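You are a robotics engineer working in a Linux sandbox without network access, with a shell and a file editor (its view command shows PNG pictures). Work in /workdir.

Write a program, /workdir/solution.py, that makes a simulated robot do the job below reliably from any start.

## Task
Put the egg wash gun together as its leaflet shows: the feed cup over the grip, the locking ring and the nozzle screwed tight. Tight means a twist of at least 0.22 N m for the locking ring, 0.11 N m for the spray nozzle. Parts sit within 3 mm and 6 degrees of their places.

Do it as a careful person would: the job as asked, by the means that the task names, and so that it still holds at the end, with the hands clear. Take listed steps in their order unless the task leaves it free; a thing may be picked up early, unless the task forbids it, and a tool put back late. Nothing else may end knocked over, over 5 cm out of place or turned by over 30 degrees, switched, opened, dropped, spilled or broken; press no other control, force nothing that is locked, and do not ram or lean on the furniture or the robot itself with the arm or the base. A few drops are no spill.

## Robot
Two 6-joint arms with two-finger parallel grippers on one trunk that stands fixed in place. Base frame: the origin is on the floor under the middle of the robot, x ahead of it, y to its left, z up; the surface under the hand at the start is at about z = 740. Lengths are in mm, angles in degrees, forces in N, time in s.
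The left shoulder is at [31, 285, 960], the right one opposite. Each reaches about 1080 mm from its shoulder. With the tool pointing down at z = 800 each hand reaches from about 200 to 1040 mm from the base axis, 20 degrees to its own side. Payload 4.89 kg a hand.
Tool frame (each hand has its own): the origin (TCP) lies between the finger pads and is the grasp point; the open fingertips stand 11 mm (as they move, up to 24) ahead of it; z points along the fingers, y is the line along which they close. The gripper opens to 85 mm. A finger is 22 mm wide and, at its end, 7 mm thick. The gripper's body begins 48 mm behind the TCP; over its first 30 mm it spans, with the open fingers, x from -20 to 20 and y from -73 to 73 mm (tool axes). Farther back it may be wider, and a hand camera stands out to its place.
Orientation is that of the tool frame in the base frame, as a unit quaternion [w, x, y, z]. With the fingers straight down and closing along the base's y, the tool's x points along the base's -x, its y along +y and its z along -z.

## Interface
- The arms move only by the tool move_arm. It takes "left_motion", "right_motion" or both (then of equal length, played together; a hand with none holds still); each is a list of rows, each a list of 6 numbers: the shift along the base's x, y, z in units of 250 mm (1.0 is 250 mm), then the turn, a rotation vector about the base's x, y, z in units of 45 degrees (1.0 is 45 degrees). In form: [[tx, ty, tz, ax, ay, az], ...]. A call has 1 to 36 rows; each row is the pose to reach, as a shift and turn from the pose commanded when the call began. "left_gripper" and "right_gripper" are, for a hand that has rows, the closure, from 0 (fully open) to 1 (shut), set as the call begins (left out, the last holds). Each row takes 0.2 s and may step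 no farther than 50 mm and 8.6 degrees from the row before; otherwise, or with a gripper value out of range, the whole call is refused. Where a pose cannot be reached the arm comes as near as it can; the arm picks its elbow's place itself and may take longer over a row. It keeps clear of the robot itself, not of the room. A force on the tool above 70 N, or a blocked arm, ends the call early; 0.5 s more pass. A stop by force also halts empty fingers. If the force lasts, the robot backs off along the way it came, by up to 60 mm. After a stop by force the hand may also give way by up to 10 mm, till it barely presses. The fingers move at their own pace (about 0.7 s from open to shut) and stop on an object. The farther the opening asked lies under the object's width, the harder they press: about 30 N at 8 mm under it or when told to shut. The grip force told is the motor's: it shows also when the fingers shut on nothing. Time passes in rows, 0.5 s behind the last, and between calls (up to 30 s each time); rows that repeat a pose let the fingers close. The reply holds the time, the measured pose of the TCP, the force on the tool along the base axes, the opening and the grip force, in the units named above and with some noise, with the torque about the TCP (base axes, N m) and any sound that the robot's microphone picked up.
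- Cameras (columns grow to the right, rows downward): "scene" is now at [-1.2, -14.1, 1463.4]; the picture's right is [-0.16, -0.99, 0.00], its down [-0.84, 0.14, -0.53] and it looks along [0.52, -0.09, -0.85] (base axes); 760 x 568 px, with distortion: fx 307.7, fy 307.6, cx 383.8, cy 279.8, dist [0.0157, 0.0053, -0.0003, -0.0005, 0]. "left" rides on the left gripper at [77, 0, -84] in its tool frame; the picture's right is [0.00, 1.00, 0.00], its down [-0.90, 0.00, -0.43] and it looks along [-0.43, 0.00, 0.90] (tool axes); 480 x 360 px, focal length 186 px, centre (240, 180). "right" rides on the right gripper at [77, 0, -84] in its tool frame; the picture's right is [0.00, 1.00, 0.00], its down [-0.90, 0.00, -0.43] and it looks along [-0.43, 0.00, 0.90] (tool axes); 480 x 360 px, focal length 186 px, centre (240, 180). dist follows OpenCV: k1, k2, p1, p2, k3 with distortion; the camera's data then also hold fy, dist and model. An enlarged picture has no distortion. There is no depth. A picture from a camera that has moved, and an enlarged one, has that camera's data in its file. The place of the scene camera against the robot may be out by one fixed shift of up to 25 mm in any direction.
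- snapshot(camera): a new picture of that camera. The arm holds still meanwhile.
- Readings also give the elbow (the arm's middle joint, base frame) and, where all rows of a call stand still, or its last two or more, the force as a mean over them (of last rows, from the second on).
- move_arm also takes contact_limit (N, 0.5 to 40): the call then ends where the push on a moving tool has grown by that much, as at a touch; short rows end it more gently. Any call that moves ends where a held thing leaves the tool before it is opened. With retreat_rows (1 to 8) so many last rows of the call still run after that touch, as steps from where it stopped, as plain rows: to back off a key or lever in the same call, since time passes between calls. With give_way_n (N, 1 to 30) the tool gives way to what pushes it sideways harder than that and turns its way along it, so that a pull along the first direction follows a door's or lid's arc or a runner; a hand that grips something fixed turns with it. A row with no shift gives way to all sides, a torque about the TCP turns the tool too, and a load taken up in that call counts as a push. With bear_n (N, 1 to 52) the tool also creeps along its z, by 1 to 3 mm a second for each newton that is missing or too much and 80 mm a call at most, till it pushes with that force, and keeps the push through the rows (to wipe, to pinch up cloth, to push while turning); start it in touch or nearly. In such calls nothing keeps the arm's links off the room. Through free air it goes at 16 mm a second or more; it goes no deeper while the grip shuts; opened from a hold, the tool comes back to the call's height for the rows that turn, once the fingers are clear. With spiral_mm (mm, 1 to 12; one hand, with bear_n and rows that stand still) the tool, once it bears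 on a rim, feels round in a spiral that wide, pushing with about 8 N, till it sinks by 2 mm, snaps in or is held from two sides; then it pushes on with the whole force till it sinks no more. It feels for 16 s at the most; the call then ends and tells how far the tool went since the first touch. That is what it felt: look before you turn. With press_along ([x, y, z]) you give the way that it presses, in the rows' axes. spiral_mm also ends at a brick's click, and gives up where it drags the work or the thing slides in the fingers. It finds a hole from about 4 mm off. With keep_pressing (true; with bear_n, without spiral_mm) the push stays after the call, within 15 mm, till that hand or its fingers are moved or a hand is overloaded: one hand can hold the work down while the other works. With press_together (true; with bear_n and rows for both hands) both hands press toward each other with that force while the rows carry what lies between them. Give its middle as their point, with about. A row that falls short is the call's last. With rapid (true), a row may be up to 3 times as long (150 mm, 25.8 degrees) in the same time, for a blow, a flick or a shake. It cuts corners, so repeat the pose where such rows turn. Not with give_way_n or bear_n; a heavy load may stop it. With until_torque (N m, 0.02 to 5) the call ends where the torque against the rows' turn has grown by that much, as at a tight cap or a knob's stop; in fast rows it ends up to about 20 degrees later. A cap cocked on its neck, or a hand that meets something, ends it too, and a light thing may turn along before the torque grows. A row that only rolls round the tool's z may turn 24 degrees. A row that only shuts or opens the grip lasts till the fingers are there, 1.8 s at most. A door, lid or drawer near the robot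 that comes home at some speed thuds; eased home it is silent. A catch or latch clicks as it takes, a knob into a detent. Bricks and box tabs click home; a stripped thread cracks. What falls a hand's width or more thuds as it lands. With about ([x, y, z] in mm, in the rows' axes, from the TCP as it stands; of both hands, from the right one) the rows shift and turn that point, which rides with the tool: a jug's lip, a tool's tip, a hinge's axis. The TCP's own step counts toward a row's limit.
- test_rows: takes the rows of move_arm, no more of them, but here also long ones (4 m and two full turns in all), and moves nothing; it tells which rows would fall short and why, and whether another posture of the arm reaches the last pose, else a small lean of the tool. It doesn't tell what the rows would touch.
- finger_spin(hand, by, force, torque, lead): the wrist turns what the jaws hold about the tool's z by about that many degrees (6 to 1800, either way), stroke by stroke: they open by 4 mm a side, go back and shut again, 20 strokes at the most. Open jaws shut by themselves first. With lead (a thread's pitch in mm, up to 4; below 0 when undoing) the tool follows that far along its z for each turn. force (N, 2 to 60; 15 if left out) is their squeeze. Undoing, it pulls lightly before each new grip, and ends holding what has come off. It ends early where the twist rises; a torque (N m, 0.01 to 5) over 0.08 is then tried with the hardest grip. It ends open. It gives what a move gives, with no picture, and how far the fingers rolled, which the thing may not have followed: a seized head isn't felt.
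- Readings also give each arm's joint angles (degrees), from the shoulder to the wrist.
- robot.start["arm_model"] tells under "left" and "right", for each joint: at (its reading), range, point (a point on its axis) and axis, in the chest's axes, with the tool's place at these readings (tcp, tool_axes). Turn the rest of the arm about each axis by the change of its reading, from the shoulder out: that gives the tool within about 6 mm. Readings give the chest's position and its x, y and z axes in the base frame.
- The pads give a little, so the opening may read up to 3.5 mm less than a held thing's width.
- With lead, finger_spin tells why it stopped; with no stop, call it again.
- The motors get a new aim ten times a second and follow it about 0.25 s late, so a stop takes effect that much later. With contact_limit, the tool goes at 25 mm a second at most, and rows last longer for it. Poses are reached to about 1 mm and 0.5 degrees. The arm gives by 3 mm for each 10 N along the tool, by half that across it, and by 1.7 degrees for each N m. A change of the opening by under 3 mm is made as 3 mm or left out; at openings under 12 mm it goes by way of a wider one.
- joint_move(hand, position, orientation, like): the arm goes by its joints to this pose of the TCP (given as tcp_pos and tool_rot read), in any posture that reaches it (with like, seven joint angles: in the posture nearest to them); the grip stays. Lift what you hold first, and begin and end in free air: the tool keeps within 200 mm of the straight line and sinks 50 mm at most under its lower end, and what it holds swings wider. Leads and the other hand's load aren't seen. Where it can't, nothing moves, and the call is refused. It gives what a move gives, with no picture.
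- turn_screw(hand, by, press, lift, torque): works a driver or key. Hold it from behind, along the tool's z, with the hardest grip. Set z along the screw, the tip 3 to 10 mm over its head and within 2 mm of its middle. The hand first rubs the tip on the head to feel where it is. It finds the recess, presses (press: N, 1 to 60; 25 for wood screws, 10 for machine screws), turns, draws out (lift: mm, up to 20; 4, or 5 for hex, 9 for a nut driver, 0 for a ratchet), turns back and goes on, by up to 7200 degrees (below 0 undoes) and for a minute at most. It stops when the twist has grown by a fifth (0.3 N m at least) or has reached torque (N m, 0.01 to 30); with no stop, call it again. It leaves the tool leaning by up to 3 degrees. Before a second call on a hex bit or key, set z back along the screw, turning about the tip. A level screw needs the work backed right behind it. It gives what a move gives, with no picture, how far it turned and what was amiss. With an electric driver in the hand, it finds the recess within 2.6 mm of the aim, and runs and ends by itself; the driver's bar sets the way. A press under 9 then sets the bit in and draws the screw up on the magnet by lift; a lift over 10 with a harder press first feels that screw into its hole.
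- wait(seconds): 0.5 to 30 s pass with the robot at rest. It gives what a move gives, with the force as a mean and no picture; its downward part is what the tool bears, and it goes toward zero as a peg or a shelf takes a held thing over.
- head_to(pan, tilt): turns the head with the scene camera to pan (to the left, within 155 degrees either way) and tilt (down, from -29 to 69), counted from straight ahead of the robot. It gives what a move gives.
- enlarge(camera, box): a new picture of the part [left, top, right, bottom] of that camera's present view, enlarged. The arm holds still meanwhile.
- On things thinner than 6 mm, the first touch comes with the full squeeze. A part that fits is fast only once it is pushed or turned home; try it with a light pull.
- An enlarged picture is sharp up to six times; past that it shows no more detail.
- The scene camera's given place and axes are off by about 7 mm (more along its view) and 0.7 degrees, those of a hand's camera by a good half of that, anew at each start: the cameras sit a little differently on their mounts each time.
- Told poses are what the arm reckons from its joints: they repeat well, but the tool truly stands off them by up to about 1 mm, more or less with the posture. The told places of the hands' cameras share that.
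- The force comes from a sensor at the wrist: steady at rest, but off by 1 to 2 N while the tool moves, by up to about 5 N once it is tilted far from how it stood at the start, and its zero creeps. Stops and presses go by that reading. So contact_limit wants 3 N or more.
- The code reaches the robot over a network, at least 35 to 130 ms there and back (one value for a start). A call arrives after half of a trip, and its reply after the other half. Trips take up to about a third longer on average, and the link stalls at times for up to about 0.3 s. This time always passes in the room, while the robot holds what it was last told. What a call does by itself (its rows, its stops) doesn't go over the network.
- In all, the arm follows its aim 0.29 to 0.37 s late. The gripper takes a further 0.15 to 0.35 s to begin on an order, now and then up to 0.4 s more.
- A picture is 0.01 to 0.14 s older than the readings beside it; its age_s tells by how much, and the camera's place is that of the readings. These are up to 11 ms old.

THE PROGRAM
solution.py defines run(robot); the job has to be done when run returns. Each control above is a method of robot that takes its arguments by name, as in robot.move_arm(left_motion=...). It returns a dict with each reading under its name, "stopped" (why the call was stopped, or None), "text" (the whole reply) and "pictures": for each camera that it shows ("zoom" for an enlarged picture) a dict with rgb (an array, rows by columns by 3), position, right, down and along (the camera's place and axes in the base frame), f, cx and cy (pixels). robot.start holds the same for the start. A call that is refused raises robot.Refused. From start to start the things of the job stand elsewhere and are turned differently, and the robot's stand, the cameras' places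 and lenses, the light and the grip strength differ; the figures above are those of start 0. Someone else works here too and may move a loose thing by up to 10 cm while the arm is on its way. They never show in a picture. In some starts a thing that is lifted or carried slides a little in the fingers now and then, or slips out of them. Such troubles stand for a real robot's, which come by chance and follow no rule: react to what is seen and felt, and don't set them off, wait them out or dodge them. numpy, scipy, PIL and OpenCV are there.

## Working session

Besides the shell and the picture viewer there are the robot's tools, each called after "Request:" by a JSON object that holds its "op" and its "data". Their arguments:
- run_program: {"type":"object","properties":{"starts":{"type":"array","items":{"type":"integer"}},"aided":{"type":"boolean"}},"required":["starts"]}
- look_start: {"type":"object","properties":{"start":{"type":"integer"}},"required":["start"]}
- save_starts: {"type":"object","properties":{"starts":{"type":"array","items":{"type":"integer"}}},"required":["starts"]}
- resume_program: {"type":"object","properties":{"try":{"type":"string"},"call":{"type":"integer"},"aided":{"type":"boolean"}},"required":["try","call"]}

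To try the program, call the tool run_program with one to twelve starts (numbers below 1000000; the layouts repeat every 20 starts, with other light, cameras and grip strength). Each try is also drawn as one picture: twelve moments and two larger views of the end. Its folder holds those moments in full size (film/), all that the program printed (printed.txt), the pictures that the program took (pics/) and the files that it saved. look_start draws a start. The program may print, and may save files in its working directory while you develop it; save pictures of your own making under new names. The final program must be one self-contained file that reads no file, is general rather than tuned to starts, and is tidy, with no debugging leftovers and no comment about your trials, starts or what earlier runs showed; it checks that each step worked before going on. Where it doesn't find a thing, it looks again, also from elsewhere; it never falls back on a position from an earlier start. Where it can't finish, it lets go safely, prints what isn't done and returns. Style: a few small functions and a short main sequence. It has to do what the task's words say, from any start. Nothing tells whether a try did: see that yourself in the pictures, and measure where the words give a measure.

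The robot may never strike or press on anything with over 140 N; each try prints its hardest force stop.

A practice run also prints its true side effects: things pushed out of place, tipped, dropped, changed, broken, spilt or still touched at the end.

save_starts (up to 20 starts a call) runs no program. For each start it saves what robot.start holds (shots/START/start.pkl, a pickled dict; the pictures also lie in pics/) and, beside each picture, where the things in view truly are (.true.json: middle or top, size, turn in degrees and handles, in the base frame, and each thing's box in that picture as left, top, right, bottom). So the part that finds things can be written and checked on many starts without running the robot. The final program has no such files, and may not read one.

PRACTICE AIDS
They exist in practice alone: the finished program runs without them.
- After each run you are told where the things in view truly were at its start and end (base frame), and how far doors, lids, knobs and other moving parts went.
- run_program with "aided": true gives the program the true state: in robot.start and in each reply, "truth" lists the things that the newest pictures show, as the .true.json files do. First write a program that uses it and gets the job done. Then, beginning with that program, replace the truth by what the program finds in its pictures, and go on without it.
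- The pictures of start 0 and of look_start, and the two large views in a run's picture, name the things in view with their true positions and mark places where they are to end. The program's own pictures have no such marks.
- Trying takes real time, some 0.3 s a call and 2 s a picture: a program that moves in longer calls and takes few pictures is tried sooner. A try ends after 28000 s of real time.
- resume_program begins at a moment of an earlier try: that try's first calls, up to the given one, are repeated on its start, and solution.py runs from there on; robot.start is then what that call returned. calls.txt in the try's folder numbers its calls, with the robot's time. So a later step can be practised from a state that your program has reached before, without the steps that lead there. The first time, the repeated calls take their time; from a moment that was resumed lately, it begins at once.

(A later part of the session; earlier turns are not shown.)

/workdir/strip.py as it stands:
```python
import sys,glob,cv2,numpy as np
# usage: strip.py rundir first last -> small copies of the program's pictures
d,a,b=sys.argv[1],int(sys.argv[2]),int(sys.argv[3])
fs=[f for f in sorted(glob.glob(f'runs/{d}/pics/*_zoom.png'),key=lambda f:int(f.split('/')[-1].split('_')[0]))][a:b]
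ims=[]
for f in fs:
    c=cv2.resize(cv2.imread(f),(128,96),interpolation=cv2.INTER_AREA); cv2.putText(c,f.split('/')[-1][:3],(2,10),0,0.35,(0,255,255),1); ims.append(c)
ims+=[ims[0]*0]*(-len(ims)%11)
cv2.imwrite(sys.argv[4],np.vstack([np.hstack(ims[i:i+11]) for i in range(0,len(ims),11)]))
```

View /workdir/m.png

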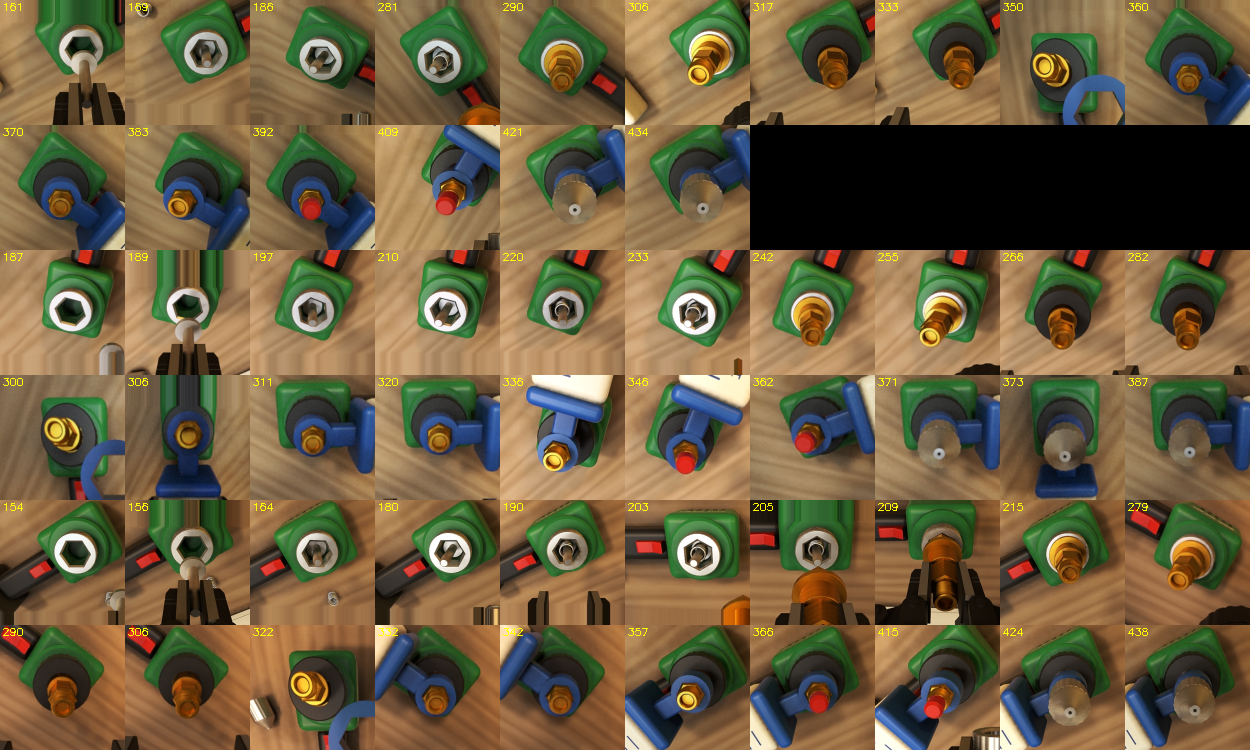

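```bash
cd /workdir && head -30 runs/087_start224/calls.txt | cut -c1-260; for d in runs/087_*; do echo $d $(wc -l < $d/calls.txt) $(grep -ci -E "thud|left the|slip|leaves" $d/calls.txt); done
```

```text
1 3.8 s move_arm
2 8.6 s move_arm
3 9.8 s head_to
4 9.8 s enlarge
5 18.2 s move_arm
6 19.8 s move_arm
7 19.9 s enlarge
8 23.6 s move_arm
9 23.7 s enlarge
10 27.0 s move_arm
11 27.1 s enlarge
12 31.6 s move_arm
13 31.7 s enlarge
14 33.4 s move_arm
15 33.5 s enlarge
16 38.1 s move_arm
17 38.2 s enlarge
18 41.7 s move_arm
19 41.8 s enlarge
20 45.9 s move_arm
21 45.9 s enlarge
22 50.0 s move_arm
23 50.1 s enlarge
24 53.9 s move_arm
25 54.0 s enlarge
26 57.1 s move_arm
27 57.2 s enlarge
28 60.7 s move_arm
29 60.8 s enlarge
30 67.5 s move_arm
runs/087_start223 339 0
runs/087_start224 383 0
runs/087_start225 317 0
runs/087_start226 338 0
runs/087_start227 375 0
runs/087_start228 313 0
runs/087_start229 341 0
runs/087_start230 387 0
runs/087_start231 397 0
runs/087_start232 359 0
```

```bash
cd /workdir && sed -n 760,1285p solution.py
```

```text
    def overview(self, point, size, hand=None):
        hand = hand or self.hand_for(point)
        self.go(hand, hand.within_reach(hand.rolled((*point[:2], HIGH))))
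        return hand.look(point, size)

    def close_view(self, thing, point, yaw=None):
        """A picture of the point from above; with a yaw, one that looks aslant in about that direction."""
        hand, size = self.hand_for(point), size_of(self.model_of(thing)) + 60
        over = (*point[:2], np.clip(TABLE + size, TABLE + 150, HIGH))
        roll, back = (0, 0) if yaw is None else (hand.roll(tool_at(over, yaw)), 70)
        tools = [hand.within_reach(hand.rolled(over, roll=np.clip(wrap(roll + turn), -160, 160)) @ at(back))
                 for turn in (0, 40, -40, 80, -80, 130, -130)]
        self.go(hand, max(tools, key=lambda tool: self.in_sight(tool, point, thing)))
        return hand.look(point, size)

    def survey(self):
        """Finds the leaflet and the gun, calibrates the hands' cameras, and finds the parts."""
        for hand in self.hands:
            self.park(hand)
        for pan, tilt in ((0, 48), (15, 42), (-15, 54)):
            self.robot.head_to(pan=pan, tilt=tilt)
            box = [0, 0, *self.robot.start["pictures"]["scene"]["rgb"].shape[1::-1]]
            view = View(self.robot.enlarge(camera="scene", box=box)["pictures"]["zoom"])
            leaflet = find_leaflet(view)
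            if leaflet is not None:
                self.places[LEAFLET] = leaflet
                break
        guns = spot(view, view.tones(600, self.known()), GUN, rests(GUN, *stances(GUN)))
        if leaflet is not None:
            self.confirm(LEAFLET, leaflet, 60)
        if guns:
            self.places[GUN] = best_of(guns)[1]
        self.find_gun(moved=True)
        for hand in self.hands:
            attempt(lambda again: self.calibrate(hand), 3, self.find_gun)
        self.sweep(PARTS, RASTER)
        middles = [apply(pose, middle_of(shape))[:2] for shape, pose in self.known(LEAFLET)]
        self.spots = [share * a + (1 - share) * b for a, b in permutations(middles, 2) for share in (0.5, 0.8)]

    def calibrate(self, hand):
        self.overview(apply(self.places[GUN], (0, 0, 92)), 300, hand)
        hand.calibrate(self.places[GUN])

    def find_gun(self, moved=False):
        if not self.find(GUN, moved):
            raise Failed("the gun was not found")

    def find(self, thing, moved=False):
        """Looks for the thing where it last was, then around there, then everywhere, and tells whether it found it."""
        last = self.places.pop(thing, None)
        if last is not None and (moved or not self.confirm(thing, last)):
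            self.sweep([thing], [apply(last, middle_of(thing.shape))], 360)
        if thing not in self.places and self.misses[thing] < 4:
            self.sweep([thing], RASTER + self.misses[thing] % 2 * np.array([50, 70, 0]))
        self.misses[thing] = 0 if thing in self.places else self.misses[thing] + 1
        if self.misses[thing] == 1:
            self.upset.add(thing)
            self.review()
        return thing in self.places

    def review(self):
        """Forgets the parts that are no longer where they were: a missing thing may lie in their place."""
        for part in PARTS:
            if part in self.places and not self.confirm(part, self.places.pop(part)):
                self.upset.add(part)

    def sweep(self, things, points, size=260):
        """Looks for the things around these points."""
        candidates, tried = [], []
        for point in points:
            view = self.overview(point, size)
            tones = view.tones(200, self.known() + view.hand)
            candidates += [(score, thing, pose) for thing in things for stance in self.stances_of(thing)
                           for score, pose in spot(view, tones, thing, rests(thing, stance))]
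        for score, thing, pose in sorted(candidates, key=lambda candidate: -candidate[0]):
            middle = apply(pose, middle_of(thing.shape))
            new = all(other is not thing or norm(point - middle) > 8 for other, point in tried)
            likely = score > 0.12 and self.vacant(middle) and len(tried) < 2 * len(things) + 6
            if thing not in self.places and new and likely:
                tried.append((thing, middle))
                with suppress(Failed):
                    self.confirm(thing, pose)

    def confirm(self, thing, pose, span=14):
        """Takes a close look whether the thing is at about this pose, and notes where it is."""
        shape = self.model_of(thing)
        if len(self.stances_of(thing)) == 1 and not lies(pose):
            view = self.close_view(thing, apply(pose, middle_of(shape)))
            turn = {15: 0, 60: 30}.get(thing.period, 15)
            score, pose = fit(view, shape, pose, span, turn, self.known(thing) + view.hand)
        else:
            score, pose = self.identify(thing, pose)
        found = score > self.least_match(thing) and self.vacant(apply(pose, middle_of(shape)), thing)
        if found:
            self.places[thing] = pose
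        return found

    def identify(self, part, pose):
        """Tells from three views which way up and which way round a part rests near this pose: (match, pose)."""
        def fitted(view, pose, span, turn):
            turn *= lies(pose) or part.period > 15
            return fit(view, part.shape, pose, span, turn, self.known(part) + view.hand)

        views, fits, heading = [], [], None
        for _ in range(3):
            point = apply(pose, middle_of(part.shape))
            views.append(self.close_view(part, point, heading))
            fits += [fitted(views[-1], resting(part, stance, point, yaw), 18, 30) for stance in self.stances_of(part)
                     for yaw in range(0, 360 if lies(stance) else part.period, 60)]
            pose = best_of(fits)[1]
            heading = bearing(pose[:2, 2]) if heading is None else heading + 180
        guesses = sorted(fits, key=lambda guess: -guess[0])[:8]
        verdicts = [[fitted(view, pose, 4, 3) for view in views] for _, pose in guesses]
        score, pose = best_of((np.mean([score for score, _ in verdict]), best_of(verdict)[1]) for verdict in verdicts)
        if part is CUP:  # only its scale tells its top from its underside
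            pose = max(pose, pose @ cup_rolled(180), key=lambda pose: sum(ink(view, pose) for view in views))
        return score, pose


# ---------------------------------------------------------------- planning

Grasp = namedtuple("Grasp", [
    "tool",  # the tool's pose in the part's frame
    "width",  # between the fingers
    "flaw",
    "askew",  # whether the part may turn as the fingers close
], defaults=(0, False))
Move = namedtuple("Move", "merit hand grasp goal")


def pinches(place, width, leans):
    """Grasps from above with the fingertips at this place; leaning fingers hold with their lower corner."""
    return [Grasp(place @ pitched(180 + lean) @ at(6 * np.sign(lean), 0, -fingertips(width)), width) for lean in leans]


def grasps(part, pose):
    """The ways to hold a part at this pose so that it can be turned towards upright."""
    (x, z, width), leans = part.hold, (0, 25, -25, 45, -45)
    if part is CUP:  # leaning fingers hold it higher, so that their links stay clear of it
        return [way for angle in range(0, 360, 90) for lean in leans
                for way in pinches(cup_rolled(angle) @ at(x, 0, z + abs(lean) / 3), width, [lean])]
    if not lies(pose):
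        foot = np.eye(4) if tilt_of(pose) < 90 else at(z=top_of(part.shape)) @ pitched(180)
        yaws = range(30, 360, 60) if part is BARREL else range(0, 360, 15)
        return [way for yaw in yaws for way in pinches(foot @ at(x, 0, z, yaw), width, leans)]
    (low, high, width), ways = part.waist, []
    for angle in (50, 60, 70, 80, 90):  # between the fingers and the part's axis
        lean, sine, cosine = tilt_of(pose) - angle, np.sin(np.radians(angle)), np.cos(np.radians(angle))
        room = apply(pose, (0, 0, low + 11))[2] - TABLE
        depth = min(6.5, (room - 11 * abs(np.sin(np.radians(lean)))) / np.cos(np.radians(lean)))
        z = low + 11 * sine + depth * cosine
        first = z - min(depth / max(cosine, 1e-3), 11 / sine)  # from here on the pads cover the axis
        place = inv(pose) @ at(*apply(pose, (0, 0, z)), bearing(pose[:2, 2]))
        tool = place @ pitched(180 + lean) @ at(z=depth - fingertips(width))
        ways += [Grasp(tool @ at(yaw=yaw), width, 2 * (6.5 - depth)) for yaw in (0, 180) if first < high - 4]
    return ways


def plain_grasps(part, pose):
    """The ways to hold a round part that lies, at its middle and from any side."""
    (x, y, z), ways = apply(pose, middle_of(part.shape)), []
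    for yaw in range(0, 360, 15) if lies(pose) and part is not CUP else ():
        place = inv(pose) @ at(x, y, max(TABLE + 2, z - 8), bearing(pose[:2, 2]) + yaw)
        points = np.abs(apply(inv(place), bulk_of(part.shape)))
        width = 2 * points[points[:, 0] < 11, 1].max()
        ways += [way._replace(flaw=abs(wrap(4 * yaw)) / 15, askew=yaw % 90 > 0)
                 for way in pinches(place, width, (0, 20, -20, 35, -35)) if width < 60]
    return ways


def same_grasp(tool, other):
    """Whether the fingers stand about alike at these two poses."""
    return norm((tool - other)[:3, 3]) < 8 and np.trace(np.abs(inv(tool) @ other)) > 3.9


def merit(hand, tool, opening, cloud, close=None):
    """How good a pose is for the hand, or -inf; the points in close may come very near."""
    if tilt_of(tool) < 88 or not hand.reaches(tool) or not hand.reaches(at(z=100) @ tool):
        return -np.inf
    room = min(25, hand.gap(tool, opening, cloud), np.inf if close is None else 4 + 4 * hand.gap(tool, opening, close))
    ease = hand.side * tool[1, 3] / 100 - abs(hand.roll(tool)) / 30 + tilt_of(tool) / 2 - 2 * hand.mishaps
    return room + ease if room > 3 else -np.inf


def best_moves(bench, part, pose, ways, goals_of):
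    """Some moves by these grasps to their goals, the best first."""
    others, around = bench.cloud(part), bench.cloud(part, GUN)
    gun = apply(bench.places[GUN], bulk_of(bench.shape_of(GUN)))
    middle, moves = apply(pose, middle_of(part.shape)), []
    ways = [way for way in ways if sum(same_grasp(pose @ way.tool, tool) for tool in bench.misgrasps) < 2]
    for hand in bench.hands:
        picks = [(merit(hand, pose @ way.tool, way.width + 20, others) - way.flaw
                  + 15 * bench.in_sight(at(z=75) @ pose @ way.tool, middle, part), way) for way in ways]
        enough = len(moves) + 100
        for first, way in sorted(picks, key=lambda pick: -pick[0]):
            if first > -np.inf and len(moves) < enough:
                puts = [(merit(hand, goal @ way.tool, way.width + 14, around, gun), goal) for goal in goals_of(way)]
                moves += [Move(first + second, hand, way, goal) for second, goal in puts if second > -np.inf]
    return sorted(moves, key=lambda move: -move.merit)


def moves_aside(bench, part, pose, gain, axis=np.eye(4)):
    """Moves to a free spot of the table, that bring this z axis of the part by this angle nearer to upright."""
    def goals_of(way):
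        poses = [frame(turn=angle * (pose @ way.tool)[:3, 1]) @ pose for angle in {gain, -gain}]
        return [settled(part, at(yaw=yaw) @ turned, spot) for turned in poses for yaw in range(0, 360, 30)
                if abs(tilt_of(pose @ axis) - tilt_of(turned @ axis) - gain) < 2]

    spot = bench.free_spot(part)
    return best_moves(bench, part, pose, grasps(part, pose) + plain_grasps(part, pose), goals_of)


def moves_on(bench, part, pose):
    """Moves to the gun. A part that has rolled over, or whose flats are unsure, is first turned on the table."""
    if part is CUP and tilt_of(pose) > 45 and lies(pose @ pitched(-90)):
        return moves_aside(bench, part, pose, 90, pitched(-90))  # onto its bottom
    if tilt_of(pose) > 135:
        return moves_aside(bench, part, pose, 90)
    if lies(pose) and part in (BARREL, RING):
        return moves_aside(bench, part, pose, tilt_of(pose))
    goals = [bench.places[GUN] @ at(z=part.loose, yaw=yaw) for yaw in range(0, 360, part.period)]
    return best_moves(bench, part, pose, grasps(part, pose), lambda way: goals)


def next_move(bench, part):
    """The best move towards the gun, or else one to a place from where there is such a move."""
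    moves = moves_on(bench, part, bench.places[part])
    if moves:
        return moves[0]
    moves = moves_aside(bench, part, bench.places[part], 0)
    if not moves:
        raise Failed(f"no hand can take the {part.name}")
    return next((move for move in moves[:40] if moves_on(bench, part, move.goal)), moves[0])


# ---------------------------------------------------------------- handling

def pick(bench, part, move):
    hand, (tool, width, _, askew), pose = move.hand, move.grasp, bench.places[part]
    bench.busy = hand
    hand.grip(width + 20)
    bench.go(hand, at(z=75) @ pose @ tool)
    view = hand.look(apply(pose, middle_of(part.shape)), size_of(part.shape) + 25)
    score, pose = fit(view, part.shape, pose, 6, 3 * (part.period > 15 or lies(pose)), bench.known(part) + view.hand)
    if score < (THERE if lies(pose) else SEEN):
        raise Failed(f"the {part.name} was no longer there")
    bench.upset.add(part)
    bench.places[part] = pose
    bench.misgrasps.append(pose @ tool)  # until the part is up
    hand.move(at(z=75) @ pose @ tool)
    if hand.feel(pose @ tool) and (hand.pose - pose @ tool)[2, 3] > 2:
        raise Failed(f"the fingers met something on their way to the {part.name}")
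    hand.grip((part.hold[2] if askew else width) - (4 if part is SPRING else 9))
    hand.load, hand.held = part, inv(hand.pose) @ pose
    hand.held[1, 3] = inv(tool)[1, 3]
    try:
        if not (hand.holds() if askew else -2.7 < hand.opening - width < (3.3 if lies(pose) else 1.7)):
            raise Failed(f"the fingers did not close on the {part.name}")
        hand.rise(12, step=4)
        if not askew and check_load(hand) > 4:
            raise Failed(f"the {part.name} did not come up with the fingers")
    except Failed:
        hand.feel(pose @ tool, 2)
        release(hand)
        raise
    del bench.places[part], bench.misgrasps[-1]
    hand.rise(50)


def check_load(hand, around=()):
    """Makes sure that the part is in the fingers, follows it if it has slid, and returns by how much.

    After a touch, the things around it are given: they may hide it, and only its height is measured.
    The cup always shows well; a push on its eye makes it pivot between the fingers.
    """
    part, shape = hand.load, hand.load.shape
    view = hand.look(apply(hand.pose @ hand.held, middle_of(shape)), size_of(shape) + 30)
    hidden = [(fingers(hand.opening) + fingers(hand.opening - 2.4), hand.pose), *around]  # the pads' edges don't count
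    expected, axes = hand.pose @ hand.held, at(yaw=bearing(hand.pose[:2, 1]) - 90)

    def fitted(start):
        slack = (0, 0, 2, 0, 0, 0) if around and part is not CUP else (2, 1, 2, 0, 3, 0)
        pose = refine(view, shape, start, slack, hidden, axes)
        return match(view, shape, pose, hidden), pose

    score, pose = fitted(expected)
    if score < SEEN:
        slid = best_of(fitted(frame(shift) @ expected) for shift in grid(10 + size_of(shape) / 7, 2, [(0, 0, 1)]))
        score, pose = slid if slid[0] > score + 0.15 else (score, pose)
    if part is CUP:
        starts = [hand.pose @ pitched(angle) @ hand.held for angle in range(-8, 37, 2)]
        start = search(view, shape, starts, grid(5, 1, axes[:3, [0, 2]].T), 1, hidden)
        score, pose = best_of([(score, pose), fitted(start)])
    slide = apply(pose, middle_of(shape)) - apply(expected, middle_of(shape))
    across = norm(np.cross(slide, unit(pose[:3, 3] - view.eye)))  # the depth is the least sure
    seen = score > THERE - 0.05
    if not hand.holds() or not (seen or around):
        raise Failed(f"the {part.name} slipped in the fingers")
    slight = across < 1.5 and norm(slide) < 4.5 and norm(turn_of(pose @ inv(expected))) < 2.5
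    if not seen or slight and part is not CUP:
        return 0
    hand.held = inv(hand.pose) @ pose
    return norm(slide)


def release(hand):
    hand.grip(hand.opening + 15)
    hand.load = None
    hand.rise(70)


def set_down(bench, hand, pose):
    part, tool = hand.load, pose @ inv(hand.held)
    bench.go(hand, at(z=80) @ tool)
    hand.feel(at(z=-2) @ tool, 3)
    bench.places[part] = pose
    release(hand)


def measure_gun(bench, hand, parts):
    """Measures where the gun stands now, with these parts on it."""
    gun, shape = bench.places[GUN], gun_with(parts if BARREL in parts else {})
    view = hand.look(apply(gun, (10, 0, top_of(shape) - 25)), 120)
    score, gun = fit(view, shape, gun, 8, 24, view.hand, gun[:3, 3])
    if score < bench.least_match(GUN) - 0.05:
        raise Failed("the gun was not seen where it had been")
    bench.places[GUN] = gun
    return view


def insert(bench, hand, yaw):
    """Lowers the hand's load onto the gun at this yaw, and tells whether it has come to its place."""
    part, top = hand.load, top_of(bench.shape_of(GUN))

    def tool(height):
        return bench.places[GUN] @ at(z=height, yaw=yaw) @ inv(hand.held)

    def excess():
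        return (hand.pose @ hand.held)[2, 3] - TABLE - part.loose

    def home(touches):
        return excess() < part.leeway and (part is SPRING or bool(touches) and excess() > -4)

    above = tool(top + 35)
    bench.go(hand, hand.rolled(above[:3, 3], roll=hand.roll(above)) @ at(-25, 40))
    measure_gun(bench, hand, bench.built)
    bench.go(hand, tool(top + 35))
    check_load(hand)
    hand.move(tool(top + 35), tool(top + 14))
    hand.move(tool(top + 6))
    for _ in range(3):
        touches = hand.feel(at(z=-6 - excess()) @ hand.pose)
        if part is CUP or not home(touches):
            check_load(hand, bench.known())
        if tilt_of(hand.pose @ hand.held) > 8:
            break
        if touches and excess() > part.leeway:
            hand.wiggle_down(8)
            if part is CUP:
                check_load(hand, bench.known())
        if home(touches):
            return hand.holds()
    return False


def put_on(bench, move):
    hand, yaw = move.hand, yaw_of(inv(bench.places[GUN]) @ move.goal)
    for offset in (0, 3, -3):
        if insert(bench, hand, yaw + offset):
            release(hand)
            return
        hand.rise(50, step=5)
    raise Failed(f"the {hand.load.name} did not go onto the gun")


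def reach_round(bench, part, tool, width):
    """Lowers the open fingers to this pose around a part on the gun."""
    hand = bench.busy
    bench.unsure = {part: part.loose}
    hand.grip(width + 14)
    bench.go(hand, at(z=60) @ tool)
    if hand.feel(tool):
        raise Failed(f"the fingers met something on their way to the {part.name}")


def inspect(bench, part, height, roll=0):
    """Looks down on the gun with the part on it at about this height."""
    hand = bench.busy
    bench.unsure = {part: height}
    over = hand.rolled(apply(bench.places[GUN], (0, 0, height + top_of(part.shape) + 70)), roll=roll)
    bench.go(hand, over @ at(-25))
    return measure_gun(bench, hand, {**bench.built, part: height})


def press_cup_home(bench):
    """Pushes the cup down by its eye, which can jam on the barrel while the bottle is held."""
    inspect(bench, CUP, CUP.seat)
    hand, gun, eye = bench.busy, bench.places[GUN], EYE[0]
    point = apply(gun, (0, 0, CUP.seat + eye.z0 + 4 + fingertips(2 * eye.r0)))
    tool = min((tool_at(point, yaw_of(gun) + turn) for turn in (0, 180)), key=lambda tool: abs(hand.roll(tool)))
    reach_round(bench, CUP, tool, 2 * eye.r0)
    hand.grip(2 * eye.r0 - 9)
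    hand.wiggle_down(22)
    release(hand)


def sits(bench, part, height):
    """Whether the part is on the gun at this height. If it sits too high, its place is noted."""
    shape, shifts, least = part.shape, grid(16, 0.5, [(0, 0, 1)]) + (0, 0, 8), SEEN
    if part is SPRING:  # its outline is much like that of the mouth around it
        shifts, least = grid(1.5, 0.5, np.eye(3)), 0.58
    for roll in (0, 90, -90):
        view = inspect(bench, part, height, roll)
        gun = bench.places[GUN]
        hidden = [*view.hand, (BODY, gun), *((other.shape, gun @ at(z=z)) for other, z in bench.built.items())]
        pose = search(view, shape, [gun @ at(z=height)], shifts, 0.8, hidden)
        pose = refine(view, shape, pose, (0.3, 0.3, 2, 0, 0, 2 * (part.period > 15)), hidden)
        seen, excess = match(view, shape, pose, hidden) > least, pose[2, 3] - TABLE - height
        if seen and abs(excess) < (4 if part is SPRING else 2.5):
            bench.unsure = {}
            bench.places.pop(part, None)
            return True
        if seen and excess > 0:
            bench.places[part] = pose
    return False


def tighten(hand, twist):
    """Turns on slowly until it feels more than this twist, and then a little further; tells whether it did."""
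    def turn(angle, torque):
        poses = [hand.pose @ at(yaw=step + 1) for step in range(angle)]
        stopped = hand.play(poses, bear_n=5, press_along=[0, 0, -1], until_torque=torque)  # the push holds the gun
        return "torque grew" in str(stopped)

    hand.grip(0)
    tight = turn(20, 1.35 * twist)
    turn(18, 3.2 * twist)
    hand.grip(hand.opening + 16)
    return tight


def screw(bench, part):
    """Runs the part down its thread until it is snug, and tightens it."""
    def snug(angle):
        reply = bench.robot.finger_spin(hand=hand.name, by=angle, force=25, torque=0.12, lead=part.pitch)
        return hand.read(reply)["stopped"]

    hand, (_, z, width) = bench.busy, part.hold
    tool = hand.rolled(apply(bench.places[GUN], (0, 0, part.loose + z + fingertips(width))))
    reach_round(bench, part, tool, width)
    tight = any(snug(angle) and tighten(hand, part.twist) for angle in (900, 900, 360))
    hand.rise(70)
    if not (tight and sits(bench, part, part.seat)):
        raise Failed(f"the {part.name} did not come tight")


def let_go(bench):
    """Puts what the hand still holds down on a free spot."""
    hand = bench.busy
    if hand.load and hand.holds():
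        spot = bench.free_spot(hand.load)
        set_down(bench, hand, settled(hand.load, hand.rolled((*spot, TABLE)) @ hand.held, spot))
    hand.load = None
    hand.grip(60)


def recover(bench):
    """After a step that went wrong: lifts the hand, looks for the gun again, and frees the hand."""
    hand = bench.busy
    hand.mishaps += 1
    if hand.pose[2, 3] < HIGH - 60:
        hand.rise(60, step=8)
    if not hand.holds():
        let_go(bench)
    bench.find_gun()
    let_go(bench)


def mount(bench, part, again):
    """Takes the part from where it is and puts it on the gun."""
    height = part.loose if part.twist else part.seat
    if (again or part not in bench.places) and not bench.find(part) and sits(bench, part, height):
        return
    for _ in range(5):
        if part not in bench.places:
            raise Failed(f"the {part.name} was not found")
        bench.unsure = {}
        move = next_move(bench, part)
        pick(bench, part, move)
        if np.allclose(move.goal[:2, 3], bench.places[GUN][:2, 3]):
            put_on(bench, move)
            break
        set_down(bench, move.hand, move.goal)
        bench.find(part)
    else:
        raise Failed(f"the {part.name} could not be turned the right way")
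    if part is CUP:
        press_cup_home(bench)
    if not sits(bench, part, height):
        bench.places.pop(part, None)
        raise Failed(f"the {part.name} does not sit on the gun")


def fasten(bench, part):
    """Puts the part on the gun, and screws it tight if it has a thread."""
    attempt(lambda again: mount(bench, part, again), 10, lambda: recover(bench))
    if part.twist:
        attempt(lambda again: screw(bench, part), 3, lambda: recover(bench))
    bench.built[part] = part.seat
    if part is RING:  # the gun may have turned along, and the cup needs its yaw
        bench.find_gun()


def run(robot):
    bench = Bench(robot)
    try:
        bench.survey()
        for part in PARTS:
            fasten(bench, part)
    except (Failed, robot.Refused) as error:
        print(f"Not done ({error}):", ", ".join(part.name for part in PARTS if part not in bench.built))
        with suppress(Failed):
            let_go(bench)
    for hand in bench.hands:
        with suppress(Failed):
            bench.park(hand)
```

```bash
cd /workdir && for s in 223 224 226 227; do python3 strip.py 087_start$s 44 200 s$s.png; done; for s in 229 230 231 232; do python3 strip.py 087_start$s 44 200 s$s.png; done; ls runs/087_start223/pics | grep -c zoom.png
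```

```text
102
```

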